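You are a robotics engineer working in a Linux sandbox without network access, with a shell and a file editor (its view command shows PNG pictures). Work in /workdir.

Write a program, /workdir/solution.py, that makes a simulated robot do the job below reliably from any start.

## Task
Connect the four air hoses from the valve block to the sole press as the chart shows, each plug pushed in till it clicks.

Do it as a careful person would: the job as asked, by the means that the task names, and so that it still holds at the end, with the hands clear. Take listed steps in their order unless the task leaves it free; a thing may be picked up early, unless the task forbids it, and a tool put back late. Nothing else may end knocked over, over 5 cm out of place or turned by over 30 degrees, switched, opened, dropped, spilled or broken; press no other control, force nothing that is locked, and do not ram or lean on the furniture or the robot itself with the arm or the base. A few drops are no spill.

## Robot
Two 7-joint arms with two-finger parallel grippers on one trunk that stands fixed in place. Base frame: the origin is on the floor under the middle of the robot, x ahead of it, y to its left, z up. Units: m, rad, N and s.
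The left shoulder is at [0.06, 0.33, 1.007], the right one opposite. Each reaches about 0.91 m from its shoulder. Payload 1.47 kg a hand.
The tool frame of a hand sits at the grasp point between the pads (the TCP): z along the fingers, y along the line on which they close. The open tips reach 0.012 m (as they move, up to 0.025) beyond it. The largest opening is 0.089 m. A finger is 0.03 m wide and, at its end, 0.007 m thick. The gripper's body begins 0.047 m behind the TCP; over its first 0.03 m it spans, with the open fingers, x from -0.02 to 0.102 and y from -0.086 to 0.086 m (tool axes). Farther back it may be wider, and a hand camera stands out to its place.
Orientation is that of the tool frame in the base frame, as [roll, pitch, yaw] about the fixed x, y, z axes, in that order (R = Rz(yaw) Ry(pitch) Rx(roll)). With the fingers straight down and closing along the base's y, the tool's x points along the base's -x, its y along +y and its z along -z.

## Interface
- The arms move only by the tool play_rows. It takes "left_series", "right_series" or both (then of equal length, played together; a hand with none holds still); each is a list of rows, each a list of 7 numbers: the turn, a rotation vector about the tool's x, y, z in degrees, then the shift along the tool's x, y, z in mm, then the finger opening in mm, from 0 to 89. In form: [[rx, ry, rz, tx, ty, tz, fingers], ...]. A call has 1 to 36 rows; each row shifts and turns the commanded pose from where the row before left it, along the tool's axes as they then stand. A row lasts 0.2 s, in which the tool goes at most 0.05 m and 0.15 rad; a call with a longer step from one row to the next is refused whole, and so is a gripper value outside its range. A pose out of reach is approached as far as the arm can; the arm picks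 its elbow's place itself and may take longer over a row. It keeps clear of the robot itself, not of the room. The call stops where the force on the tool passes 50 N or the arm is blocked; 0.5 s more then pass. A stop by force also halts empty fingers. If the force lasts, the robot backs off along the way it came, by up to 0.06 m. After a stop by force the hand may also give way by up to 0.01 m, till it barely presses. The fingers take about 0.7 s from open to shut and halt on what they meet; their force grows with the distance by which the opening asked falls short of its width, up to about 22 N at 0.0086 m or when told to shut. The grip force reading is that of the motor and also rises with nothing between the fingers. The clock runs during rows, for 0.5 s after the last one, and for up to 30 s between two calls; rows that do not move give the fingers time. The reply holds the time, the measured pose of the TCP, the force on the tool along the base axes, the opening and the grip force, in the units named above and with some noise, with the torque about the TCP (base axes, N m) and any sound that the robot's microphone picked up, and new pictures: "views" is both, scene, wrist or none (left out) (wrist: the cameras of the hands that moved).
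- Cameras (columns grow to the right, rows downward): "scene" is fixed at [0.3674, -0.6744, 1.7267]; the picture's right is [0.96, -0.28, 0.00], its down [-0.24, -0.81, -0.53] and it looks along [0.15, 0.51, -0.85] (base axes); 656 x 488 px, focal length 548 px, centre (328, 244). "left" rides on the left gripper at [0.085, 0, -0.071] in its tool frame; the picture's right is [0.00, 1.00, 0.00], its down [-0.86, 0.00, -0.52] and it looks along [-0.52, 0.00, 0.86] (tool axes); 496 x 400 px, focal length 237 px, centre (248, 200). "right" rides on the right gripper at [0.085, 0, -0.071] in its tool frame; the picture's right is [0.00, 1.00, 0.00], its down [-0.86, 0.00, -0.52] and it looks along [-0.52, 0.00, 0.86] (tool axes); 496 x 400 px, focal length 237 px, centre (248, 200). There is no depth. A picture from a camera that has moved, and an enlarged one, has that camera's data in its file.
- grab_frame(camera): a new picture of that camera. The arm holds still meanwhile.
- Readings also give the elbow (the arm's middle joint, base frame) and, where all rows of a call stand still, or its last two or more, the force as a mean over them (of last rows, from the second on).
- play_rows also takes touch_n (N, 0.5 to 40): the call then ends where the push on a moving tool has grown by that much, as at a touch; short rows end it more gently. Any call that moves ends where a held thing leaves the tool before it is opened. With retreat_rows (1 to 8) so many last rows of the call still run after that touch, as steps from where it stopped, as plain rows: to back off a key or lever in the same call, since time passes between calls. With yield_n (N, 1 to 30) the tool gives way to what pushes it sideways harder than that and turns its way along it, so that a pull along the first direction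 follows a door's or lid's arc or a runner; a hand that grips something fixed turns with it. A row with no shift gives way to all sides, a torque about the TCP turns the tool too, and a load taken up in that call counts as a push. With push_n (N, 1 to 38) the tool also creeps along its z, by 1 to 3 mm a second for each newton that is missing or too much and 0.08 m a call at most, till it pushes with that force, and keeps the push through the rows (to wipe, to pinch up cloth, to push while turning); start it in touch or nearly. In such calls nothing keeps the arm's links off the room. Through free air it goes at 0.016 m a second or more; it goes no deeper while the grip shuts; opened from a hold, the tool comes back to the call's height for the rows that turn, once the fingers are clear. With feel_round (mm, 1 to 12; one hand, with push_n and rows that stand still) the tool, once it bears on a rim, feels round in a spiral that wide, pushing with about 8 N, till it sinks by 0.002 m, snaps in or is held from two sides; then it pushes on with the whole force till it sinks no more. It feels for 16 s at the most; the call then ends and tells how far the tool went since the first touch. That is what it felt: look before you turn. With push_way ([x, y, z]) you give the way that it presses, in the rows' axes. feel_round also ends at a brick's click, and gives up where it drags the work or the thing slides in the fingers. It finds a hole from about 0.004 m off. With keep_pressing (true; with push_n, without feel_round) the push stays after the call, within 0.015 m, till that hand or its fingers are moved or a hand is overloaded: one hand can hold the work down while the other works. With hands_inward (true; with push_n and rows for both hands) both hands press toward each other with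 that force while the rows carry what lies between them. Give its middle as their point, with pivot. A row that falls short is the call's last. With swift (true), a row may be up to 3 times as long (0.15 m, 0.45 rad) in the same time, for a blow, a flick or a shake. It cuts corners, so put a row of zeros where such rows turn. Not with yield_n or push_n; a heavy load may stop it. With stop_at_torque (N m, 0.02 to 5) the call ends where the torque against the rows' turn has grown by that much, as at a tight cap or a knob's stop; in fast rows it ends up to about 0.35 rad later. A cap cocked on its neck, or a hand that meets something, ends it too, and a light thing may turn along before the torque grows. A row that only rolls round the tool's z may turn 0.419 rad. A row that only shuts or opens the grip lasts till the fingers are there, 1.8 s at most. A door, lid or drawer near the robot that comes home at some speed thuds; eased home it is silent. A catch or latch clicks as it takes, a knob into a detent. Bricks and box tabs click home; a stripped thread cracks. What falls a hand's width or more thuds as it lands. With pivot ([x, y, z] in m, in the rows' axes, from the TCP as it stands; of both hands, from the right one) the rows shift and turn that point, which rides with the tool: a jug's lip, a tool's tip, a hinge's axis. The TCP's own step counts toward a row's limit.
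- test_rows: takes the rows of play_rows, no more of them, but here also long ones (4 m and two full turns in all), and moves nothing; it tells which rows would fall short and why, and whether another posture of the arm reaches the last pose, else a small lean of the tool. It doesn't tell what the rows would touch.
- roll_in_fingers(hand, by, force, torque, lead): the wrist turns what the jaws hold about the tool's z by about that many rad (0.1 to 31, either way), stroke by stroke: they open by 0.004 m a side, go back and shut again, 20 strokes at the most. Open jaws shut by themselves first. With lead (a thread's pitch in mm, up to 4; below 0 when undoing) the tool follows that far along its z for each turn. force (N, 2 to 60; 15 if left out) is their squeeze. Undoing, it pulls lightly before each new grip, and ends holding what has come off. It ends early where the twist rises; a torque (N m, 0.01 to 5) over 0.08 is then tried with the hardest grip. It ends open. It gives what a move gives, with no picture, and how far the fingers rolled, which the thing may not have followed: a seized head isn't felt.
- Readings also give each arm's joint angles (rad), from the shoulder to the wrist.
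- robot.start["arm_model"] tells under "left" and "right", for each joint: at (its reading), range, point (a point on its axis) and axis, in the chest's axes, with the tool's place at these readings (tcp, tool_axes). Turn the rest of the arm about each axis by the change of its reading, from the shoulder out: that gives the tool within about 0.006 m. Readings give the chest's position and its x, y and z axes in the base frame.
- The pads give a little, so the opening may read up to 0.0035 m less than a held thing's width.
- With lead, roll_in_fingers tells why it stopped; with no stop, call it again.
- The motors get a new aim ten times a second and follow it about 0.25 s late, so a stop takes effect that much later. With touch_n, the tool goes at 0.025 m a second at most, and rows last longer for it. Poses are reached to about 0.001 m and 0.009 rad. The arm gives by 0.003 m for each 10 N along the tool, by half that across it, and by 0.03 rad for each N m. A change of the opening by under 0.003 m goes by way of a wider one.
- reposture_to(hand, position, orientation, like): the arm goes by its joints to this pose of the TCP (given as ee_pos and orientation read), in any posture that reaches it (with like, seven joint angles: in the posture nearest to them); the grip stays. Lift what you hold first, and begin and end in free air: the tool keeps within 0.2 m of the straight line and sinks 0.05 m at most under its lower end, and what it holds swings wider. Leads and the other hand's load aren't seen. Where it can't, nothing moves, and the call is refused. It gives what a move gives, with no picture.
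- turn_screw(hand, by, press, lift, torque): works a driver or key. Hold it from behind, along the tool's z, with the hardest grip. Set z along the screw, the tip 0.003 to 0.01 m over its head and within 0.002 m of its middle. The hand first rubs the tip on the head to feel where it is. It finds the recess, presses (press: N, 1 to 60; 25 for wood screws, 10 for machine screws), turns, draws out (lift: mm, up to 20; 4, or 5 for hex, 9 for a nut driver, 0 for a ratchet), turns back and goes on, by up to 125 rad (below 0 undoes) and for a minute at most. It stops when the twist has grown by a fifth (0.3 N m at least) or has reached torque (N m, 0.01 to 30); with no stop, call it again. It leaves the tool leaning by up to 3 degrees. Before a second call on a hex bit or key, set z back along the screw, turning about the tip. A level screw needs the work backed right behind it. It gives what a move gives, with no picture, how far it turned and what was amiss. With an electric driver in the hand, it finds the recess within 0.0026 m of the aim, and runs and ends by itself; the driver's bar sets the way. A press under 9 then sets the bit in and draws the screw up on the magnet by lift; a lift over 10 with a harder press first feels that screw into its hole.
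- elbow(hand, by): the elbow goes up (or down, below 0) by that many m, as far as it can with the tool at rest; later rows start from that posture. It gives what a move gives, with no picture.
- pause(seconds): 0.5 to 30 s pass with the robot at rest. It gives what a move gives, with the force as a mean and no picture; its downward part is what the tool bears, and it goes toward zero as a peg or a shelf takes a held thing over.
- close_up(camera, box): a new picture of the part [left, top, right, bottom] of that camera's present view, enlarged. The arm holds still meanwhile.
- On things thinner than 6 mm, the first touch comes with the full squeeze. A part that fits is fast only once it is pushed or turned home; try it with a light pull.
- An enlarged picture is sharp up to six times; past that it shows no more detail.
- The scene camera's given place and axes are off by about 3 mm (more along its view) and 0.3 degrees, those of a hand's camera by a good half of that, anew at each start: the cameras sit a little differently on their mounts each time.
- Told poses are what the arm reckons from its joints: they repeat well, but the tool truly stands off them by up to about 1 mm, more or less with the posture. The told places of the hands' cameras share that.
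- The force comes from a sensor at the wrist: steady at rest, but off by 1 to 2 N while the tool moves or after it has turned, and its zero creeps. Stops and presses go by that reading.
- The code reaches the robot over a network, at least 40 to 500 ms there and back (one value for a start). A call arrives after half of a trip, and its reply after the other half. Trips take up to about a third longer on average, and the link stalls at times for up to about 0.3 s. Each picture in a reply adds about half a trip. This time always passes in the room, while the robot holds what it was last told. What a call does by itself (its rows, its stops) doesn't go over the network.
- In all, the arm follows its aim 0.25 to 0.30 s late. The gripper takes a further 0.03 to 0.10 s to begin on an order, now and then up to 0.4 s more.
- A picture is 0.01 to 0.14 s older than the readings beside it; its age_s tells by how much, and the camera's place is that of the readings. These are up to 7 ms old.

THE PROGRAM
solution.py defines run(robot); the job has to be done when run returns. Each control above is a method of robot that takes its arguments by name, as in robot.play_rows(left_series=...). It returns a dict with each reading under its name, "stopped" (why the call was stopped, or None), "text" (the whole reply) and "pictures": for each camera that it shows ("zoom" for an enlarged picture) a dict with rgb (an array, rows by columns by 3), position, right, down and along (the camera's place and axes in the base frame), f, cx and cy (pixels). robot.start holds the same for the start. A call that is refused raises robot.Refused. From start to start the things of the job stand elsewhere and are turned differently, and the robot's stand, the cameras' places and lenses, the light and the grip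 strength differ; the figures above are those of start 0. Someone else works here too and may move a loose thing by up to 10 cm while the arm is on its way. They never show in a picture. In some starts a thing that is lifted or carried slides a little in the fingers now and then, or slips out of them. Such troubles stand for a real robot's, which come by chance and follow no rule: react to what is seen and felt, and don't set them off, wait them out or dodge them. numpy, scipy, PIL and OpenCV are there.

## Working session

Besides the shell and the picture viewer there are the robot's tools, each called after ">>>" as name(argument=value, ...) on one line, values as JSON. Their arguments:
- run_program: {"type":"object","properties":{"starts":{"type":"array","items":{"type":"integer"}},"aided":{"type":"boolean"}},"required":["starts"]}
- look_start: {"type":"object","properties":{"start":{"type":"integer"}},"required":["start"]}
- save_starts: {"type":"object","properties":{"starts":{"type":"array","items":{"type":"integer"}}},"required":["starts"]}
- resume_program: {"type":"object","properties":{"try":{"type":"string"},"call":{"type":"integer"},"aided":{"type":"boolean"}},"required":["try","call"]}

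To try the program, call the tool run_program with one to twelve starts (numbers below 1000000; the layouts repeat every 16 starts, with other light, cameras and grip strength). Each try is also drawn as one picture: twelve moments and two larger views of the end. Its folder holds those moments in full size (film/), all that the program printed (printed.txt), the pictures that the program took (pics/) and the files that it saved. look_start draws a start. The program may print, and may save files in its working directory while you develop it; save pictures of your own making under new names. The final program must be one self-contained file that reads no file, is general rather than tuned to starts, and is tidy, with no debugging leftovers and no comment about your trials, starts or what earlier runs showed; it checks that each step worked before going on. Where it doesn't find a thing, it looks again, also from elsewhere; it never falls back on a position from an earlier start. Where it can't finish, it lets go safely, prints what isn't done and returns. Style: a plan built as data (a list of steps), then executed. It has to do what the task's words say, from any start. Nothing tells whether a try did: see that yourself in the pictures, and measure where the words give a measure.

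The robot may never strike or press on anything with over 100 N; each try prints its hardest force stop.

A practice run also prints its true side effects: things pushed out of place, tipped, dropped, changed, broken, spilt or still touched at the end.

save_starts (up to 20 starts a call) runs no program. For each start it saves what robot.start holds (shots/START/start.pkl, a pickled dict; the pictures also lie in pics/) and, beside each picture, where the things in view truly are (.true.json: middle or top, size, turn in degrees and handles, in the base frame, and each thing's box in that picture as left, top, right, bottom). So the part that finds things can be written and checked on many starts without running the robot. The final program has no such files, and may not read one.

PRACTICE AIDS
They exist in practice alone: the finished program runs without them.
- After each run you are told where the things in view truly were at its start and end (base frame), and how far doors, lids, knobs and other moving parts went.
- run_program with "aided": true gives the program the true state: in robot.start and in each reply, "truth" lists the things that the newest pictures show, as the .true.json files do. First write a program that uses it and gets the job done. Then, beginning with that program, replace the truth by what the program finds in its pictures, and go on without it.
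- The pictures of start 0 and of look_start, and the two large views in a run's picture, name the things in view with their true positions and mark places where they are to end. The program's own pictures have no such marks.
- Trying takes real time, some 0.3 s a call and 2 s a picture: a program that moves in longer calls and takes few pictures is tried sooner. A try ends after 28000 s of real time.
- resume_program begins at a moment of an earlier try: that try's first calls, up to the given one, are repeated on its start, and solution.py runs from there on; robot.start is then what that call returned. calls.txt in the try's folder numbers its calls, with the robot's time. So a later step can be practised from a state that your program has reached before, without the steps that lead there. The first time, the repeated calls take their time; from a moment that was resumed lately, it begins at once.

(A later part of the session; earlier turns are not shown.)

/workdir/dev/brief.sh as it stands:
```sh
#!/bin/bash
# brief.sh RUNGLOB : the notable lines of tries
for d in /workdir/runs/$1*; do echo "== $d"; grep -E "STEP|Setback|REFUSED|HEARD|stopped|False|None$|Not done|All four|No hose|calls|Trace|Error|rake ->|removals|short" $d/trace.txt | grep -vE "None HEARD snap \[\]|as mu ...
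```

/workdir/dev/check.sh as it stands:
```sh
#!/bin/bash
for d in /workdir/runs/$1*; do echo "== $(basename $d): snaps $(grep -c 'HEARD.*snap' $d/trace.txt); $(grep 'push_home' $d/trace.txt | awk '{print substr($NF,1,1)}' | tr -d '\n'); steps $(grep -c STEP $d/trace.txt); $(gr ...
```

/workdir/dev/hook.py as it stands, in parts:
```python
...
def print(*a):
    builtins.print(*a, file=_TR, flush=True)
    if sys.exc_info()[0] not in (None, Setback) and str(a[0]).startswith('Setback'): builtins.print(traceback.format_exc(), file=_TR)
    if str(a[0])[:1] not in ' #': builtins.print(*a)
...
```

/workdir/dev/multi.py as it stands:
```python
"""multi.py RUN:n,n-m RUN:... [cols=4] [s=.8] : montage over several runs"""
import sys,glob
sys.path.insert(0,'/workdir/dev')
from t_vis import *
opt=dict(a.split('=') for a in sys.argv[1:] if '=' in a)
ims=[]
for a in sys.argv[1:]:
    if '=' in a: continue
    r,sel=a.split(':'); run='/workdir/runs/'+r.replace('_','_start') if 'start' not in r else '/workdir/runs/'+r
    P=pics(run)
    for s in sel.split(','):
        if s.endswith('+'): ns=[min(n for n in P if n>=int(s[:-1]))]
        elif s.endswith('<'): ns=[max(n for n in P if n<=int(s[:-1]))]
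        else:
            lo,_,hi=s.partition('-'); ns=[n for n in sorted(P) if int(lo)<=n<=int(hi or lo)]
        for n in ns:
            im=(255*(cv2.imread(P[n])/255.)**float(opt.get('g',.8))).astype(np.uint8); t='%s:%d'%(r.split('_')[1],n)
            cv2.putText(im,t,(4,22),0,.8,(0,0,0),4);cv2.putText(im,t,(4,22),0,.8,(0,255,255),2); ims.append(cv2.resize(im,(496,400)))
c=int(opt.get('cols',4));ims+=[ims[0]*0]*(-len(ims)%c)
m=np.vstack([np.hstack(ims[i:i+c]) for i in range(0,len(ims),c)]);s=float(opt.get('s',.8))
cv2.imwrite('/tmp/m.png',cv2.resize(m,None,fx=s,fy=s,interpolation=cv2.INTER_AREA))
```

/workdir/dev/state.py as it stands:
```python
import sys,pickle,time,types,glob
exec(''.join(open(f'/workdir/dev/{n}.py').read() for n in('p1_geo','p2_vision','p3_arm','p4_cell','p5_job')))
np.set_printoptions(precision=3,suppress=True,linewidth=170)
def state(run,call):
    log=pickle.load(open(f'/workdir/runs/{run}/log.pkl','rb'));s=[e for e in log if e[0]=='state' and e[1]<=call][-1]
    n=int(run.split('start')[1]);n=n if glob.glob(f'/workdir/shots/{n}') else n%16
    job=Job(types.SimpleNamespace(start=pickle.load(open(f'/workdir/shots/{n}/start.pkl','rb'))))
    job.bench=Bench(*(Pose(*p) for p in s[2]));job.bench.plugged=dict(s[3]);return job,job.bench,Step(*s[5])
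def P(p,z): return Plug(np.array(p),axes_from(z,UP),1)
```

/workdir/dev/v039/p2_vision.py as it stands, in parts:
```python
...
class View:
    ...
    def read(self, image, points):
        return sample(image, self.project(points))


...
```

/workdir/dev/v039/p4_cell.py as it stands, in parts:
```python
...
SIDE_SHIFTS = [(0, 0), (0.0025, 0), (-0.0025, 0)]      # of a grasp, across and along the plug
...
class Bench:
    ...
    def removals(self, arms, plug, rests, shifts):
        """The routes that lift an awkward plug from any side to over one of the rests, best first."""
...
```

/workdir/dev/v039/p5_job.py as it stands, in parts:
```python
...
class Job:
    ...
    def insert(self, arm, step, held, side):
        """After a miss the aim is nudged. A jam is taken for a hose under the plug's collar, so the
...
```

```bash
cd /workdir; bash dev/check.sh 040; cat dev/p1_geo.py
```

```text
== 040_start1003: snaps 8; hhhhhhhh; steps 12; 
== 040_start122: snaps 8; hhhhhhhh; steps 14; 
== 040_start20012: snaps 7; hhhhhhh; steps 24; 
== 040_start300002: snaps 8; hhhhhhhh; steps 13; 
== 040_start450019: snaps 8; hhhhhhhh; steps 10; 
== 040_start55: snaps 8; hhhhhhhh; steps 11; 
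== 040_start57: snaps 8; hhhhhhhh; steps 8; 
== 040_start61: snaps 8; hhhhhjhhh; steps 13; 
== 040_start62: snaps 9; hhhhhhhhh; steps 20;    #438 play_rows None HEARD pop [] 
== 040_start63: snaps 8; hhhhhhhh; steps 16; 
== 040_start777781: snaps 8; hhhhhhhh; steps 10; 
== 040_start999998: snaps 8; hhhhhhhh; steps 18; 
"""Connect the four air hoses between the valve block and the sole press as the chart shows.

The plugs lie flat and the sockets point up. A hand therefore takes a plug leaning back over the
hose, swings it upright, lines the pin up with the socket by its own camera and pushes until the
latch is heard. Lengths are in metres, angles in radians and forces in newtons.
"""
import contextlib
import itertools
from collections import namedtuple

import cv2
import numpy as np
from scipy.optimize import least_squares
from scipy.sparse.csgraph import dijkstra
from scipy.spatial import KDTree
from scipy.spatial.transform import Rotation

HANDS = ("left", "right")
COLOURS = ("green", "red", "blue", "yellow")
AHEAD, LEFT, UP = np.eye(3)
BENCH_GUESS = 0.74          # a standard bench; its real height is measured

# A plug, along its own z from the middle of the coloured hexagon toward the pin.
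BODY, COLLAR, TIP, BOOT = 0.0115, 0.0185, 0.0285, -0.0195
FLAT, CORNER, PIN = 0.007, 0.00808, 0.0027      # radii
HOSE_RADIUS = 0.0023
SOCKET_RADIUS, RING_RADIUS, SOCKET_HEIGHT = 0.0089, 0.004, 0.021

# The two fixtures in their own axes (x away from the worker, z up from the bench): the top of
# each socket, and their solid parts as boxes (x from, x to, y from, y to, height). The press's
# last two boxes keep the hands away from what stands behind it.
VALVE_BLOCK = dict(
    name="valve block",
    ports={"1": (0, 0.075, 0.056), "2": (0, 0.025, 0.056),
           "3": (0, -0.025, 0.056), "4": (0, -0.075, 0.056)},
    boxes=[(-0.037, 0.019, -0.105, 0.105, 0.036), (0.019, 0.054, -0.09, 0.09, 0.033),
           (-0.02, 0.002, -0.125, 0.125, 0.006)])
SOLE_PRESS = dict(
    name="sole press",
    ports={"INNER": (0.09, 0, 0.072), "OUTER": (-0.09, 0, 0.072),
           "HEEL": (0, 0.173, 0.072), "TOE": (0.004, -0.143, 0.072)},
    boxes=[(-0.117, 0.134, -0.171, 0.2, 0.012), (-0.055, 0.055, -0.103, 0.133, 0.028),
           (0.05, 0.11, -0.019, 0.019, 0.05), (-0.11, -0.05, -0.019, 0.019, 0.05),
           (-0.019, 0.019, 0.133, 0.193, 0.05), (-0.019, 0.019, -0.162, -0.103, 0.05),
           (0.09, 0.175, -0.13, -0.083, 0.365), (0.175, 0.6, -0.2, 0.2, 0.3),
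           (0.125, 0.6, 0.2, 0.8, 0.3)])

# The hand in tool axes.
FINGER_HALF, FINGER_END, FINGER_THICK = 0.015, 0.0248, 0.0075
WIDE_OPEN = 0.089
CAMERA_PLACE = np.array([0.085, 0, -0.071])
CAMERA_AXES = np.array([[0, 1, 0], [-0.8563, 0, -0.5165], [-0.5165, 0, 0.8563]]).T
FINGER_SLANT = 0.64                                     # of an open finger's back in the picture
OPEN_TIPS_SPAN = 0.104                                  # between their outer corners
OPEN_TIPS_MIDDLE = np.array([0, 0.0184, 0.1057])        # in camera axes

Pose = namedtuple("Pose", "place axes")


class Setback(Exception):
    """A step did not work; it may be tried again."""


def best_first(choices):
    """Tuples in the order of their first item, a cost."""
    return sorted(choices, key=lambda choice: choice[0])


# ---------------------------------------------------------------- geometry

def length(v):
    return np.linalg.norm(v, axis=-1)


def unit(v):
    v = np.asarray(v, float)
    return v / np.maximum(length(v), 1e-12)[..., None]


def turn(vector):
    return cv2.Rodrigues(np.asarray(vector, float))[0]


def turn_vector(matrix):
    return cv2.Rodrigues(np.ascontiguousarray(matrix))[0][:, 0]


def heading(v):
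    return np.arctan2(v[1], v[0])


def toward(angle):
    return np.array([np.cos(angle), np.sin(angle), 0.0])


def wrap(angle):
    return (angle + np.pi) % (2 * np.pi) - np.pi


def axes_from(z, near_x):
    z = unit(z)
    x = unit(near_x - z * (near_x @ z))
    return np.column_stack([x, np.cross(z, x), z])


def compose(a, b):
    return Pose(a.place + a.axes @ b.place, a.axes @ b.axes)


def inverse(a):
    return Pose(-a.axes.T @ a.place, a.axes.T)


def shifted(a, by):
    return Pose(a.place + by, a.axes)


def placed(a, points):
    return a.place + np.asarray(points, float) @ a.axes.T


def between(a, b, part):
    return Pose(a.place + part * (b.place - a.place),
                a.axes @ turn(part * turn_vector(a.axes.T @ b.axes)))


def subdivide(start, goals, step=0.025, swing=0.1):
    """The poses from start through all goals, in steps no longer than step and swing."""
    poses = []
    for goal in goals:
        count = 1 + int(max(length(goal.place - start.place) / step,
                            length(turn_vector(start.axes.T @ goal.axes)) / swing))
        poses += [between(start, goal, (i + 1) / count) for i in range(count)]
        start = goal
    return poses


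def nearest(poses, pose):
    """The index of the one among the poses that is most like this one."""
    return np.argmin([length(other.place - pose.place) + 0.1 * np.linalg.norm(other.axes - pose.axes)
                      for other in poses])


def looking(eye, target, high=0.0):
    """The tool pose that puts the hand's camera at eye, with target so high over mid picture."""
    along = unit(target - eye)
    right = unit(np.cross(-AHEAD, along))
    axes = np.column_stack([right, np.cross(along, right), along]) @ turn(-high * AHEAD) @ CAMERA_AXES.T
    axes = axes_from(axes[:, 2], axes[:, 0])
    return Pose(eye - axes @ CAMERA_PLACE, axes)
```

```bash
cd /workdir; awk '/STEP \(.green., .1/{f=1} f' runs/040_start20012/trace.txt | grep -v "supports\|aim-pose\|rests" | sed 's/the force on the tool changed.*/TOUCH/' | cut -c1-150 | head -130
```

```text
#305 t=621 STEP ('green', '1', 'INNER')
  #306 t=621 find_plugs green -> [P([0.5536 0.2348 0.7472] z=[-0.559  0.829  0.   ] room 1.000)]
  #306 t=621 best_routes -> []
  #306 t=621 plug_in -> False
#306 t=621 STEP ('green', '1', 'INNER')
  #309 t=624 measure_plug green -> P([0.5498 0.2414 0.7575] z=[-0.467  0.732 -0.495] room 1.000)
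  #310 t=627 find_plugs green -> [P([0.5498 0.2414 0.7575] z=[-0.467  0.732 -0.495] room 1.000)]
  #310 t=627 best_routes -> []
  #310 t=627 plug_in -> False
  #310 t=627 removals -> []
  #310 t=627 lay_aside -> False
  #310 t=627 removals -> []
  #310 t=627 lay_aside -> False
  #310 t=627 strokes -> [R(left c-0.0 l0 s0), R(left c-0.0 l0 s0), R(left c-0.0 l0 s0)]
   #314 play_rows stopped in row 12 (left hand): TOUCH
  #317 t=648 rake -> True
   #318 grip left 0.024 [0.5168 0.2117 0.8005] w 0.024 0.1 q [ 0.2   0.27  0.05  2.23 -0.02  0.64 -2.18]
#321 t=664 STEP ('green', '1', 'INNER')
  #324 t=667 measure_plug green -> P([0.5414 0.2454 0.7553] z=[-0.552  0.698 -0.456] room 1.000)
  #325 t=670 find_plugs green -> [P([0.5414 0.2454 0.7553] z=[-0.552  0.698 -0.456] room 1.000)]
  #332 t=683 removals -> [R(left c-0.9 l-88 s0), R(left c-0.8 l-70 s0), R(left c-0.6 l-88 s0), R(left c-0.6 l-50 s0)]
   #340 grip left 0 [0.672  0.094  0.9139] w 0.0036 27.8 q [ 0.35  0.68  0.02  1.24 -0.    1.2  -0.39]
   #342 play_rows stopped in row 20 (left hand): TOUCH
  #342 t=731 lay_down -> None
  #342 t=731 draw_out -> True
   #343 grip left 0.024 [ 0.4996 -0.0605  0.7888] w 0.0236 0.5 q [ 0.71  0.59  0.02  1.78 -0.04  0.74  0.38]
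#346 t=747 STEP ('green', '1', 'INNER')
  #349 t=750 measure_plug green -> P([0.5775 0.1717 0.8013] z=[-0.039  0.987 -0.154] room 1.000)
  #350 t=753 find_plugs green -> [P([0.5775 0.1717 0.8013] z=[-0.039  0.987 -0.154] room 1.000)]
  #350 t=753 best_routes -> []
  #350 t=753 plug_in -> False
  #350 t=753 removals -> []
  #350 t=753 lay_aside -> False
  #350 t=753 removals -> [R(left c0.2 l-88 s0), R(left c0.2 l88 s0), R(left c0.4 l70 s0), R(left c0.4 l-70 s0)]
  #353 t=759 measure_plug green -> P([0.577  0.1713 0.8008] z=[-0.039  0.985 -0.17 ] room 1.000)
  #355 t=762 measure_plug green -> P([0.5771 0.1727 0.7998] z=[-0.067  0.989 -0.135] room 1.000)
   #359 grip left 0 [0.5799 0.1437 0.821 ] w 0.0077 27.9 q [ 0.25  0.42  0.05  1.95  0.22  0.72 -1.36]
   #360 play_rows stopped in row 8 (left hand): TOUCH
   #361 play_rows stopped in row 18 (left hand): TOUCH
  #361 t=780 lay_down -> None
  #361 t=780 lay_aside -> True
   #362 grip left 0.024 [0.5492 0.1643 0.8481] w 0.0236 0.0 q [ 0.24  0.27  0.04  2.08  0.18  0.74 -1.31]
#365 t=793 STEP ('green', '1', 'INNER')
  #368 t=796 measure_plug green -> None
  #370 t=800 measure_plug green -> P([0.5799 0.174  0.7905] z=[ 0.073  0.851 -0.519] room 1.000)
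  #371 t=805 find_plugs green -> [P([0.5799 0.174  0.7905] z=[ 0.073  0.851 -0.519] room 1.000)]
  #371 t=805 strokes -> [R(left c-0.0 l0 s0), R(left c-0.0 l0 s0)]
  #378 t=826 rake -> True
   #379 grip left 0.024 [0.5354 0.1738 0.8232] w 0.024 0.0 q [ 0.28  0.3   0.04  2.1  -0.02  0.74 -2.8 ]
#382 t=841 STEP ('green', '1', 'INNER')
  #385 t=844 measure_plug green -> P([0.5556 0.1812 0.7615] z=[-0.341  0.664 -0.665] room 1.000)
  #386 t=848 find_plugs green -> [P([0.5556 0.1812 0.7615] z=[-0.341  0.664 -0.665] room 1.000)]
  #386 t=848 best_routes -> []
  #386 t=848 plug_in -> False
  #386 t=848 removals -> []
  #386 t=848 lay_aside -> False
  #386 t=848 removals -> [R(left c1.6 l-50 s0), R(left c1.9 l-50 s0), R(left c2.1 l-50 s0), R(left c2.2 l-50 s0)]
  #389 t=854 measure_plug green -> P([0.5558 0.181  0.7617] z=[-0.318  0.67  -0.67 ] room 1.000)
  #391 t=857 measure_plug green -> P([0.5557 0.1813 0.7616] z=[-0.318  0.67  -0.671] room 1.000)
   #392 play_rows stopped in row 2 (left hand): the arm was blocked (hand on something outside); the commanded pose is now the measured one  []
Setback: stopped in row 2 (left hand): the arm was blocked (hand on something outside); the commanded pose is now the measured one.
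#395 t=876 STEP ('green', '1', 'INNER')
  #398 t=879 measure_plug green -> P([0.556  0.1835 0.7608] z=[-0.313  0.68  -0.663] room 1.000)
  #399 t=883 find_plugs green -> [P([0.556  0.1835 0.7608] z=[-0.313  0.68  -0.663] room 1.000)]
  #399 t=883 strokes -> [R(left c-0.0 l0 s0), R(right c-0.0 l0 s0), R(left c-0.0 l0 s0), R(right c-0.0 l0 s0)]
   #403 play_rows stopped in row 11 (left hand): TOUCH
  #406 t=902 rake -> True
   #407 grip left 0.024 [0.5069 0.1657 0.8047] w 0.024 0.1 q [ 0.3   0.27  0.05  2.21 -0.02  0.66 -2.43]
#410 t=918 STEP ('green', '1', 'INNER')
  #413 t=921 measure_plug green -> P([0.5556 0.1815 0.7598] z=[-0.323  0.701 -0.636] room 1.000)
  #414 t=925 find_plugs green -> [P([0.5556 0.1815 0.7598] z=[-0.323  0.701 -0.636] room 1.000)]
  #421 t=938 removals -> [R(right c-0.2 l-50 s0), R(right c-0.2 l-70 s0), R(left c-0.2 l-70 s0), R(left c-0.2 l-50 s0)]
   #428 grip right 0 [ 0.562  -0.0386  0.8306] w 0.0032 28.0 q [ 0.84  0.44 -0.18  2.01 -1.05  0.63  1.97]
   #429 play_rows stopped in row 11 (right hand): TOUCH
  #430 t=973 lay_down -> None
  #430 t=973 draw_out -> True
   #431 grip right 0.024 [ 0.5414 -0.047   0.8328] w 0.0245 0.1 q [ 0.84  0.37 -0.17  2.1  -1.11  0.62  2.01]
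   #434 REFUSED reposture_to it found no way there; nothing moved
   #437 REFUSED reposture_to it found no way there; nothing moved
  #442 t=1012 inspect -> None
#443 t=1017 STEP ('green', '1', 'INNER')
  #446 t=1020 measure_plug green -> P([0.5562 0.1806 0.7609] z=[-0.292  0.686 -0.667] room 1.000)
  #447 t=1023 find_plugs green -> [P([0.5562 0.1806 0.7609] z=[-0.292  0.686 -0.667] room 1.000)]
  #447 t=1023 best_routes -> []
  #447 t=1023 plug_in -> False
  #447 t=1023 removals -> []
  #447 t=1023 lay_aside -> False
  #447 t=1023 removals -> []
  #447 t=1023 lay_aside -> False
  #447 t=1023 strokes -> [R(left c-0.0 l0 s0), R(right c-0.0 l0 s0), R(left c-0.0 l0 s0), R(right c-0.0 l0 s0)]
   #451 play_rows stopped in row 12 (left hand): TOUCH
  #454 t=1043 rake -> True
   #455 grip left 0.024 [0.508  0.1634 0.8026] w 0.024 0.1 q [ 0.18  0.29  0.18  2.2  -0.08  0.66 -2.38]
#458 t=1059 STEP ('green', '1', 'INNER')
  #461 t=1062 measure_plug green -> P([0.5536 0.1844 0.7663] z=[-0.317  0.741 -0.592] room 1.000)
  #462 t=1065 find_plugs green -> [P([0.5536 0.1844 0.7663] z=[-0.317  0.741 -0.592] room 1.000)]
  #469 t=1080 removals -> [R(left c-0.0 l-70 s0), R(left c0.3 l-70 s0), R(left c0.4 l-88 s0), R(right c0.6 l-88 s0)]
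   #477 grip left 0 [0.5811 0.0936 0.8107] w 0.0048 27.8 q [ 0.21  0.49  0.14  1.91  0.43  0.69 -1.6 ]
   #478 play_rows stopped in row 11 (left hand): TOUCH
   #479 play_rows stopped in row 18 (left hand): TOUCH
  #479 t=1120 lay_down -> None
  #479 t=1120 draw_out -> True
   #480 grip left 0.024 [0.558  0.0503 0.8387] w 0.0236 0.1 q [ 0.33  0.37  0.13  2.05  0.41  0.52 -1.11]
#483 t=1134 STEP ('green', '1', 'INNER')
  #486 t=1137 measure_plug green -> P([0.5563 0.1692 0.7616] z=[-0.29   0.611 -0.737] room 1.000)
  #487 t=1141 find_plugs green -> [P([0.5563 0.1692 0.7616] z=[-0.29   0.611 -0.737] room 1.000)]
  #494 t=1154 removals -> [R(left c0.2 l-88 s0), R(left c0.2 l-70 s0), R(right c0.3 l88 s0), R(right c0.3 l-88 s0)]
   #502 grip left 0 [0.5643 0.0506 0.7917] w 0.0036 28.1 q [ 0.48  0.57  0.02  1.78  0.03  0.78 -1.54]
   #504 play_rows stopped in row 18 (left hand): TOUCH
  #504 t=1192 lay_down -> None
  #504 t=1192 draw_out -> True
   #505 grip left 0.024 [ 0.4974 -0.0394  0.7916] w 0.0236 0.0 q [ 0.84  0.55 -0.16  1.84  0.12  0.73  0.04]
#508 t=1209 STEP ('green', '1', 'INNER')
  #511 t=1212 measure_plug green -> P([0.5359 0.0794 0.7578] z=[-0.418  0.793 -0.443] room 1.000)
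  #512 t=1216 find_plugs green -> [P([0.5359 0.0794 0.7578] z=[-0.418  0.793 -0.443] room 1.000)]
  #512 t=1216 best_routes -> [R(left c1.5 l45 s120)]
  #515 t=1223 measure_plug green -> P([0.5359 0.0792 0.7591] z=[-0.403  0.792 -0.458] room 1.000)
  #517 t=1226 measure_plug green -> P([0.5354 0.0796 0.7586] z=[-0.41   0.75  -0.519] room 1.000)
   #521 play_rows stopped in row 11 (left hand): TOUCH
   #522 play_rows stopped in row 3 (left hand): TOUCH
   #523 play_rows stopped in row 3 (left hand): TOUCH
   #525 grip left 0 [0.5323 0.0865 0.7848] w 0.0145 28.0 q [ 0.53  0.59 -0.01  1.75 -0.14  1.01  2.67]
  #526 t=1238 measure_held -> P([-0.013  -0.0001  0.0241] z=[ 0.708 -0.02   0.706])
   #530 play_rows stopped in row 25 (left hand): TOUCH
  #530 t=1281 lay_down -> None
Setback: the green plug sits badly in the fingers.
   #531 grip left 0.024 [0.5326 0.0862 0.787 ] w 0.0236 0.1 q [ 0.52  0.58  0.    1.75 -0.14  1.02  2.68]
   #534 REFUSED reposture_to it found no way there; nothing moved
   #537 REFUSED reposture_to it found no way there; nothing moved
  #542 t=1322 inspect -> None
```

```bash
cd /workdir; awk '/^#543/{f=1} f' runs/040_start20012/trace.txt | grep -v "supports\|aim-pose\|rests" | sed 's/the force on the tool changed.*/TOUCH/' | cut -c1-150 | head -70; grep -E "STEP|find_plugs green" runs/040_start20012/trace.txt | cut -c1-200 | head -14;  python dev/multi.py 040_20012:268-271,306,309,327,349,385,391,415-418,511,526,528-529,546,613 cols=5 s=.7
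```

```text
#543 t=1327 STEP ('green', '1', 'INNER')
  #546 t=1330 measure_plug green -> P([0.5319 0.122  0.7501] z=[-0.199 -0.98   0.008] room 1.000)
  #547 t=1334 find_plugs green -> [P([0.5319 0.122  0.7501] z=[-0.199 -0.98   0.008] room 1.000)]
  #547 t=1334 best_routes -> [R(left c3.5 l45 s120)]
  #550 t=1339 measure_plug green -> P([0.5323 0.1215 0.7497] z=[-0.191 -0.982  0.003] room 1.000)
  #552 t=1341 measure_plug green -> P([0.5295 0.1203 0.7486] z=[-0.04  -0.999  0.015] room 1.000)
   #556 play_rows stopped in row 10 (left hand): TOUCH
   #557 play_rows stopped in row 2 (left hand): TOUCH
   #558 play_rows stopped in row 4 (left hand): TOUCH
   #560 play_rows stopped in row 3 (left hand): the held thing left the tool; the commanded pose is now the measured one  []
Setback: stopped in row 3 (left hand): the held thing left the tool; the commanded pose is now the measured one.
   #561 grip left 0.024 [0.5306 0.1245 0.7814] w 0.024 0.1 q [-0.02  0.48  0.19  2.11  1.09  0.81 -2.35]
#564 t=1371 STEP ('green', '1', 'INNER')
  #567 t=1374 measure_plug green -> P([0.5306 0.1186 0.7486] z=[ 0.011 -1.     0.019] room 1.000)
  #568 t=1377 find_plugs green -> [P([0.5306 0.1186 0.7486] z=[ 0.011 -1.     0.019] room 1.000)]
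  #568 t=1377 removals -> [R(left c-0.4 l-70 s0), R(left c-0.1 l-70 s0), R(left c0.2 l-70 s0), R(right c0.5 l-70 s0)]
  #571 t=1384 measure_plug green -> P([0.5302 0.1186 0.7485] z=[ 0.013 -1.     0.021] room 1.000)
  #573 t=1387 measure_plug green -> P([0.5305 0.1179 0.7481] z=[ 0.016 -1.     0.007] room 1.000)
   #575 play_rows stopped in row 15 (left hand): TOUCH
   #577 grip left 0 [0.5313 0.1248 0.7697] w 0.016 28.3 q [ 0.56  0.55 -0.04  1.88 -0.34  0.91  2.35]
   #580 play_rows stopped in row 25 (left hand): TOUCH
  #580 t=1413 lay_down -> None
  #580 t=1413 lay_aside -> True
   #581 grip left 0.024 [0.4393 0.1937 0.7697] w 0.0236 0.0 q [ 0.51  0.15 -0.19  2.57  0.98  0.37 -1.85]
#584 t=1430 STEP ('green', '1', 'INNER')
  #587 t=1434 measure_plug green -> P([0.4319 0.1987 0.7505] z=[-0.982  0.19   0.02 ] room 1.000)
  #588 t=1438 find_plugs green -> [P([0.4319 0.1987 0.7505] z=[-0.982  0.19   0.02 ] room 1.000)]
  #588 t=1438 best_routes -> []
  #588 t=1438 plug_in -> False
  #588 t=1438 removals -> [R(left c-1.1 l-88 s0), R(right c-0.8 l88 s0), R(left c-0.8 l-88 s0), R(left c-0.8 l-70 s0)]
  #591 t=1444 measure_plug green -> P([0.4315 0.199  0.7485] z=[-0.981  0.191  0.024] room 1.000)
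  #593 t=1447 measure_plug green -> P([0.4321 0.1991 0.7489] z=[-0.979  0.19   0.076] room 1.000)
   #597 play_rows stopped in row 15 (left hand): TOUCH
   #599 grip left 0 [0.4334 0.1988 0.7663] w 0.0156 27.8 q [0.33 0.18 0.   2.49 0.   0.51 0.14]
   #601 play_rows stopped in row 25 (left hand): TOUCH
  #601 t=1472 lay_down -> None
  #601 t=1472 lay_aside -> True
   #602 grip left 0.024 [0.4687 0.2401 0.7677] w 0.0248 0.3 q [ 0.26  0.21 -0.05  2.46  0.09  0.46 -1.19]
   #605 REFUSED reposture_to it found no way there; nothing moved
   #608 REFUSED reposture_to it found no way there; nothing moved
  #613 t=1511 inspect -> None
Not done: green to 1.
calls 614 clock 1515.9 real 1359
  #32 t=38 find_plugs green -> [P([0.4685 0.2631 0.7472] z=[-0.035  0.999  0.   ] room 1.000), P([ 0.36   -0.2372  0.7472] z=[-0.559 -0.829  0.   ] room 1.000)]
#32 t=38 STEP ('yellow', 'OUTER', '4')
#68 t=116 STEP ('yellow', '4', 'OUTER')
#69 t=116 STEP ('yellow', '4', 'OUTER')
#91 t=174 STEP ('yellow', '4', 'OUTER')
#128 t=247 STEP ('blue', 'TOE', '3')
#162 t=319 STEP ('blue', '3', 'TOE')
#195 t=387 STEP ('red', '2', 'HEEL')
#230 t=457 STEP ('red', 'HEEL', '2')
#266 t=532 STEP ('green', 'INNER', '1')
  #268 t=532 find_plugs green -> [P([0.5534 0.2678 0.7472] z=[-0.438  0.899  0.   ] room 1.000), P([ 0.4464 -0.1659  0.7472] z=[-0.616 -0.788  0.   ] room 1.000)]
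#305 t=621 STEP ('green', '1', 'INNER')
  #306 t=621 find_plugs green -> [P([0.5536 0.2348 0.7472] z=[-0.559  0.829  0.   ] room 1.000)]
#306 t=621 STEP ('green', '1', 'INNER')
```

View /tmp/m.png

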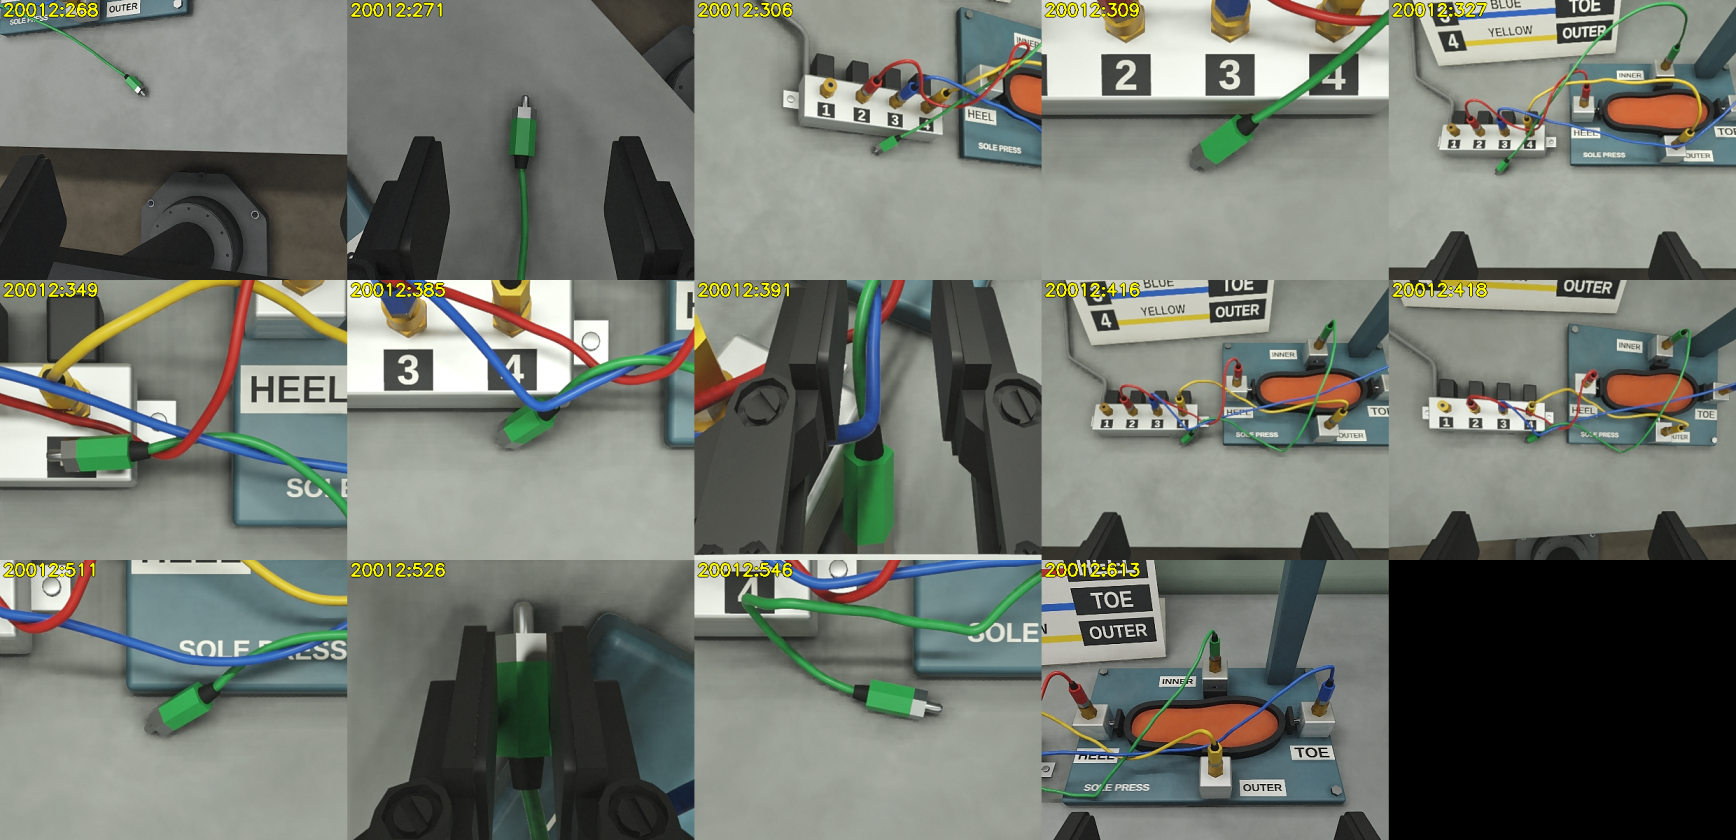

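```bash
cd /workdir; cat > dev/t_shift.py <<'E'
import sys,re;sys.path.insert(0,'dev')
exec(open('dev/state.py').read())
NEW=[(a,l) for l in (0,.006,-.006,.014) for a,_ in SIDE_SHIFTS]
for f in sorted(glob.glob('runs/0[234]*/trace.txt')):
    run=f.split('/')[1]
    if run[:3] not in('025','026','032','039','040'): continue
    plug=None
    for l in open(f):
        if 'STEP' in l: first=True
        m=re.search(r'#(\d+) .*find_plugs \w+ -> \[P\(\[(.*?)\] z=\[(.*?)\] room [\d.]+\)\]',l)
        if m: plug=P(list(map(float,m[2].split())),list(map(float,m[3].split()))) if l.count('P(')==1 else None;call=int(m[1])
        if 'removals ->' in l and first:
            first=False
            if '-> []' in l and plug:
                job,b,step=state(run,call);tail=b.ports[step.mate]
                rests=b.rests(plug,tail,b.ports[step.port]-tail,np.zeros((0,3)))
                r=b.removals(job.arms,plug,rests,NEW)
                print(run,call,step[:2],plug.place,plug.axes[:,2],[(x.arm.name,round(x.cost,1),round(np.degrees(x.lean))) for x in r[:3]])
E
python dev/t_shift.py; python - <<'E'
import glob,re,collections
S=collections.defaultdict(list)
for f in sorted(glob.glob('runs/0[234]*/trace.txt')):
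    run=f.split('/')[1]
    if run[:3] not in('025','026','032','039','040'): continue
    st=re.findall(r"STEP \('(\w+)', '(\w+)'",open(f).read())
    for c in('yellow','blue','red','green'):
        p=[b for a,b in st if a==c]
        S[c,p[0]].append(len([x for x in p if x!=p[0]]))
for k,v in S.items(): print(k,len(v),sorted(v))
E
```

```text
025_start18 419 ('green', 'INNER') [ 0.482 -0.05   0.754] [-0.428 -0.882 -0.198] []
026_start42 493 ('green', 'INNER') [ 0.581 -0.137  0.748] [-0.827 -0.549 -0.121] [('right', np.float64(0.1), -50), ('right', np.float64(0.1), -50), ('right', np.float64(0.4), -50)]
032_start58 851 ('red', 'HEEL') [0.711 0.012 0.758] [ 0.639 -0.576 -0.51 ] [('left', np.float64(1.0), 50), ('left', np.float64(1.3), 50), ('left', np.float64(1.6), 40)]
039_start106 385 ('green', 'INNER') [ 0.579 -0.211  0.755] [-0.458 -0.852 -0.253] [('right', np.float64(0.4), -50), ('right', np.float64(0.4), -50), ('right', np.float64(0.7), -50)]
039_start44 357 ('green', '1') [0.555 0.242 0.763] [-0.386  0.609 -0.693] []
040_start122 354 ('green', 'INNER') [ 0.643 -0.17   0.767] [-0.355 -0.93  -0.095] [('right', np.float64(1.9), 50), ('right', np.float64(2.2), 50), ('right', np.float64(2.5), 50)]
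040_start20012 310 ('green', '1') [0.55  0.241 0.757] [-0.467  0.732 -0.495] [('left', np.float64(0.2), 70), ('left', np.float64(0.5), 70), ('left', np.float64(0.8), 70)]
040_start20012 350 ('green', '1') [0.578 0.172 0.801] [-0.039  0.987 -0.154] []
040_start20012 386 ('green', '1') [0.556 0.181 0.761] [-0.341  0.664 -0.665] []
040_start20012 447 ('green', '1') [0.556 0.181 0.761] [-0.292  0.686 -0.667] []
040_start999998 357 ('red', 'HEEL') [ 0.492 -0.063  0.757] [-0.731 -0.591 -0.341] [('right', np.float64(-1.1), -88), ('left', np.float64(-1.1), 88), ('left', np.float64(-1.1), -88)]
('yellow', 'OUTER') 52 [1, 1, 1, 1, 1, 1, 1, 1, 1, 1, 1, 1, 1, 1, 1, 1, 1, 1, 1, 2, 2, 3, 3, 3, 3, 3, 3, 3, 3, 3, 3, 3, 3, 3, 3, 3, 3, 3, 3, 4, 4, 4, 4, 4, 4, 4, 4, 4, 4, 4, 5, 6]
('blue', '3') 17 [1, 1, 1, 1, 1, 1, 1, 1, 1, 1, 1, 1, 1, 1, 1, 1, 1]
('red', '2') 49 [1, 1, 1, 1, 1, 1, 1, 1, 1, 1, 1, 1, 1, 1, 1, 1, 1, 1, 1, 1, 1, 1, 1, 1, 1, 1, 1, 1, 1, 1, 1, 1, 2, 2, 2, 3, 3, 3, 3, 3, 3, 3, 3, 3, 5, 5, 7, 8, 15]
('green', '1') 38 [1, 1, 1, 1, 1, 1, 1, 1, 1, 1, 1, 1, 1, 1, 1, 1, 1, 1, 1, 1, 1, 1, 1, 1, 1, 2, 2, 2, 2, 2, 2, 3, 3, 3, 4, 4, 4, 5]
('blue', 'TOE') 35 [1, 1, 1, 1, 1, 1, 1, 1, 1, 1, 1, 1, 1, 1, 1, 1, 1, 1, 1, 1, 1, 1, 1, 2, 3, 3, 3, 3, 3, 3, 3, 3, 3, 6, 6]
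('green', 'INNER') 14 [1, 1, 1, 1, 1, 1, 1, 1, 2, 2, 3, 3, 5, 15]
('red', 'HEEL') 3 [1, 1, 1]
```

```bash
cd /workdir; for r in 62 63 999998; do bash dev/brief.sh 040_start$r 130 60 | grep -v "lay_down"; done
```

```text
== /workdir/runs/040_start62
#29 ('yellow','OUTER', #66 ('yellow','4', #67 ('yellow','4', 
  #74 t=122 removals -> [R(right c-0.9 l-88 s0), R(left c-0.9 l-88 s0), R(left c-0.9 l88 s0), R(right c-0.9 l88 s0)]
#90 ('yellow','4', #129 ('blue','TOE', #167 ('blue','3', #168 ('blue','3', 
  #175 t=344 removals -> [R(right c-1.1 l-88 s0), R(right c-1.1 l88 s0), R(left c-1.1 l88 s0), R(left c-1.1 l-88 s0)]
#192 ('blue','3', #232 ('red','2', #271 ('red','HEEL', 
Setback: the red hose is caught.
#295 ('red','HEEL', 
  #298 t=648 measure_plug red -> None
  #304 t=663 measure_plug red -> None
Setback: the red plug doesn't lie as it was seen.
#307 ('red','HEEL', 
  #310 t=679 measure_plug red -> None
  #317 t=698 measure_plug red -> None
Setback: the red plug doesn't lie as it was seen.
#320 ('red','HEEL', 
  #323 t=713 measure_plug red -> None
  #330 t=724 removals -> [R(right c-0.5 l-88 s0), R(right c-0.4 l88 s0), R(right c-0.3 l-70 s0), R(right c-0.3 l-70 s0)]
#351 ('red','HEEL', 
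  #382 t=832 removals -> [R(right c-0.8 l-88 s0), R(left c-0.8 l88 s0), R(left c-0.8 l-88 s0), R(right c-0.8 l-70 s0)]
#396 ('red','HEEL', 
  #403 t=886 removals -> [R(left c0.1 l70 s0), R(right c0.2 l70 s0), R(right c0.2 l-50 s0), R(right c0.4 l-50 s0)]
Setback: the left fingers shut on nothing.
#420 ('red','HEEL', 
  #427 t=936 removals -> [R(right c-0.0 l-88 s0), R(right c0.0 l88 s0), R(right c0.1 l-70 s0), R(left c0.1 l-88 s0)]
   #438 play_rows None HEARD pop []
   #445 REFUSED reposture_to it found no way there; nothing moved
#457 ('yellow','OUTER', #497 ('red','HEEL', #539 ('green','1', #573 ('green','INNER', 
All four hoses are connected.
calls 614 clock 1357.0 real 1156
== /workdir/runs/040_start63
#32 ('yellow','OUTER', #67 ('yellow','4', 
Setback: another hose lies against the yellow plug.
#76 ('yellow','4', 
  #83 t=130 removals -> [R(right c-1.1 l-88 s0), R(left c-1.1 l-88 s0), R(right c-1.1 l88 s0), R(left c-1.1 l88 s0)]
#99 ('yellow','4', 
  #106 t=184 removals -> [R(right c-1.1 l-88 s0), R(left c-1.1 l-88 s0), R(right c-1.1 l88 s0), R(left c-1.1 l88 s0)]
#123 ('yellow','4', #162 ('blue','TOE', #198 ('blue','3', #199 ('blue','3', 
  #206 t=387 removals -> [R(left c-1.1 l88 s0), R(right c-1.1 l88 s0), R(left c-1.1 l-88 s0), R(right c-1.1 l-88 s0)]
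   #217 play_rows stopped in row 1 (left hand): the held thing left the tool; the commanded pose is now the measured one  []
#222 ('blue','3', 
  #229 t=432 removals -> [R(right c-0.6 l88 s0), R(left c-0.6 l88 s0), R(right c-0.6 l-88 s0), R(left c-0.6 l-88 s0)]
   #239 play_rows stopped in row 2 (right hand): the held thing left the tool; the commanded pose is now the measured one  []
Setback: stopped in row 2 (right hand): the held thing left the tool; the commanded pose is now the measured one.
#243 ('blue','3', 
  #250 t=471 removals -> [R(right c-1.1 l88 s0), R(left c-1.1 l88 s0), R(left c-1.1 l-88 s0), R(right c-1.1 l-88 s0)]
   #262 play_rows stopped in row 1 (right hand): the held thing left the tool; the commanded pose is now the measured one  []
#267 ('blue','3', 
  #274 t=513 removals -> [R(right c-0.6 l-88 s0), R(left c-0.6 l-88 s0), R(right c-0.6 l88 s0), R(left c-0.6 l88 s0)]
#291 ('blue','3', #333 ('red','2', #369 ('red','HEEL', #405 ('green','1', #440 ('green','INNER', 
   #482 REFUSED reposture_to it found no way there; nothing moved
   #483 REFUSED reposture_to it found no way there; nothing moved
All four hoses are connected.
calls 493 clock 949.4 real 735
== /workdir/runs/040_start999998
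#28 ('yellow','OUTER', #65 ('yellow','4', #66 ('yellow','4', 
  #73 t=126 removals -> [R(right c-0.8 l-88 s0), R(left c-0.8 l-88 s0), R(right c-0.8 l88 s0), R(left c-0.8 l88 s0)]
#89 ('yellow','4', #129 ('blue','TOE', #166 ('blue','3', #167 ('blue','3', 
  #174 t=353 removals -> [R(right c-1.1 l-88 s0), R(right c-1.1 l88 s0), R(left c-1.1 l88 s0), R(left c-1.1 l-88 s0)]
#191 ('blue','3', #229 ('red','2', #270 ('red','HEEL', #274 ('red','HEEL', 
  #281 t=579 removals -> [R(right c1.2 l-70 s0), R(right c1.2 l-50 s0), R(right c1.5 l-70 s0), R(right c1.5 l-50 s0)]
#302 ('red','HEEL', 
  #309 t=653 removals -> [R(left c-1.1 l88 s0), R(left c-1.1 l-88 s0), R(right c-1.1 l-88 s0), R(left c-0.9 l70 s0)]
  #314 t=666 measure_plug red -> None
Setback: the red plug doesn't lie as it was seen.
#317 ('red','HEEL', 
  #324 t=689 removals -> [R(right c-0.6 l-88 s0), R(left c-0.6 l88 s0), R(left c-0.6 l-88 s0), R(left c-0.4 l70 s0)]
Setback: the right fingers shut on nothing.
#338 ('red','HEEL', 
  #349 t=755 rake -> True
#353 ('red','HEEL', 
  #364 t=792 removals -> []
  #364 t=792 removals -> []
  #364 t=792 removals -> [R(right c0.8 l-88 s0), R(right c0.8 l88 s0), R(right c1.0 l-70 s0), R(right c1.1 l-88 s0)]
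#378 ('red','HEEL', #418 ('green','1', #453 ('green','INNER', 
   #493 REFUSED reposture_to it found no way there; nothing moved
All four hoses are connected.
calls 499 clock 1110.5 real 897
```

```bash
cd /workdir; awk '/^#271/,/^#307/' runs/040_start62/trace.txt | grep -v "aim-pose\|rests" | sed 's/the force on the tool changed.*/TOUCH/' | cut -c1-150; awk '/^#420/,/^#457/' runs/040_start62/trace.txt | grep -v "supports\|aim-pose" | sed 's/the force on the tool changed.*got/TOUCH/' | cut -c1-150;  python dev/multi.py 040_62:233,272,277,282,298,304,306,325,399,408,423,430,432,452,454 cols=5 s=.7
```

```text
#271 t=557 STEP ('red', 'HEEL', '2')
     supports [0.77, 0.64, 0.76, 0.65, 0.64, 0.39, 0.76, 0.65, 0.76, 0.39, 0.51, 0.46, 0.51, 0.45, 0.5, 0.33, 0.33, 0.34, 0.55, 0.53, 0.56, 0.45, 0.44
  #274 t=560 measure_plug red -> P([ 0.5615 -0.1063  0.7742] z=[-0.337 -0.79  -0.513] room 1.000)
  #275 t=564 find_plugs red -> [P([ 0.5615 -0.1063  0.7742] z=[-0.337 -0.79  -0.513] room 1.000)]
  #275 t=564 best_routes -> [R(right c3.4 l45 s260), R(left c4.6 l45 s200)]
     supports [0.76, 0.77, 0.78, 0.59, 0.62, 0.64, 0.79, 0.79, 0.79, 0.38, 0.36, 0.46, 0.48, 0.52, 0.48, 0.32, 0.36, 0.33, 0.65, 0.59, 0.6, 0.5, 0.44,
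  #278 t=571 measure_plug red -> P([ 0.5622 -0.1057  0.7738] z=[-0.326 -0.81  -0.488] room 1.000)
     supports [0.98]
  #280 t=574 measure_plug red -> P([ 0.562  -0.1103  0.7722] z=[-0.319 -0.817 -0.48 ] room 1.000)
   #284 grip right 0 [ 0.5597 -0.1173  0.7924] w 0.0143 27.8 q [ 0.5   0.62 -0.03  1.68 -0.2   1.07  2.52]
     supports [0.13, 0.09, 0.11, 0.13, 0.1, 0.11, 0.11, 0.12, 0.2, 0.1, 0.08, 0.21, 0.12, 0.09, 0.12, 0.22, 0.39, 0.46, 0.11, 0.12, 0.14, 0.18, 0.16, 
  #285 t=583 measure_held -> P([-0.0128  0.      0.0173] z=[0.706 0.    0.708])
   #287 play_rows stopped in row 8 (right hand): TOUCH
   #288 play_rows stopped in row 10 (right hand): TOUCH
   #289 play_rows stopped in row 11 (right hand): TOUCH
   #291 play_rows stopped in row 25 (right hand): TOUCH
  #291 t=626 lay_down -> None
Setback: the red hose is caught.
   #292 grip right 0.024 [ 0.557  -0.1166  0.7977] w 0.0241 0.1 q [ 0.54  0.6  -0.08  1.69 -0.16  1.08  2.51]
#295 t=644 STEP ('red', 'HEEL', '2')
     supports [0.39, 0.4, 0.37, 0.46, 0.44, 0.38, 0.33, 0.33, 0.35, 0.22, 0.33, 0.42, 0.4, 0.4, 0.38, 0.31, 0.38, 0.29, 0.24, 0.26, 0.25, 0.21, 0.18, 
  #298 t=648 measure_plug red -> None
     supports [0.79, 0.77, 0.76, 0.45, 0.62, 0.38, 0.79, 0.8, 0.77, 0.68, 0.59, 0.67, 0.57, 0.44, 0.42, 0.35, 0.32, 0.34, 0.38, 0.41, 0.43, 0.46, 0.42
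  #300 t=650 measure_plug red -> P([ 0.5561 -0.123   0.7719] z=[-0.505 -0.741 -0.443] room 1.000)
  #301 t=655 find_plugs red -> [P([ 0.5561 -0.123   0.7719] z=[-0.505 -0.741 -0.443] room 1.000)]
  #301 t=655 best_routes -> [R(right c3.4 l45 s260), R(left c4.5 l45 s200)]
     supports [0.53, 0.51, 0.45, 0.47, 0.44, 0.4, 0.41, 0.48, 0.43, 0.38, 0.38, 0.39, 0.42, 0.42, 0.35, 0.23, 0.27, 0.23, 0.4, 0.39, 0.36, 0.42, 0.39,
  #304 t=663 measure_plug red -> None
Setback: the red plug doesn't lie as it was seen.
#307 t=676 STEP ('red', 'HEEL', '2')
#420 t=929 STEP ('red', 'HEEL', '2')
  #423 t=932 measure_plug red -> P([ 0.5342 -0.1234  0.7569] z=[-0.397 -0.826 -0.4  ] room 1.000)
  #424 t=936 find_plugs red -> [P([ 0.5342 -0.1234  0.7569] z=[-0.397 -0.826 -0.4  ] room 1.000)]
  #427 t=936 rests -> [P([ 0.4299 -0.0497  0.7476] z=[-0.263 -0.965 -0.   ]), P([ 0.4199 -0.0497  0.7476] z=[-0.277 -0.961 -0.   ]), P([ 0.4499 -0.049
  #427 t=936 removals -> [R(right c-0.0 l-88 s0), R(right c0.0 l88 s0), R(right c0.1 l-70 s0), R(left c0.1 l-88 s0)]
  #430 t=945 measure_plug red -> P([ 0.535  -0.1239  0.7549] z=[-0.393 -0.841 -0.372] room 1.000)
  #432 t=948 measure_plug red -> P([ 0.535  -0.1242  0.7554] z=[-0.375 -0.807 -0.456] room 1.000)
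   #435 play_rows stopped in row 15 (right hand): TOUCH  []
   #437 grip right 0 [ 0.5431 -0.1072  0.7865] w 0.0039 28.1 q [ 0.13  0.39  0.29  2.23  1.    0.28 -1.7 ]
   #438 play_rows None HEARD pop []
   #439 play_rows stopped in row 25 (right hand): TOUCH  []
  #439 t=973 lay_down -> None
  #439 t=973 lay_aside -> True
   #440 grip right 0.024 [ 0.438  -0.0195  0.7663] w 0.0241 0.1 q [ 0.56  0.39  0.12  2.2  -0.04  0.53 -0.61]
   #445 REFUSED reposture_to it found no way there; nothing moved
  #456 t=1020 inspect -> None
#457 t=1023 STEP ('yellow', 'OUTER', '4')
```

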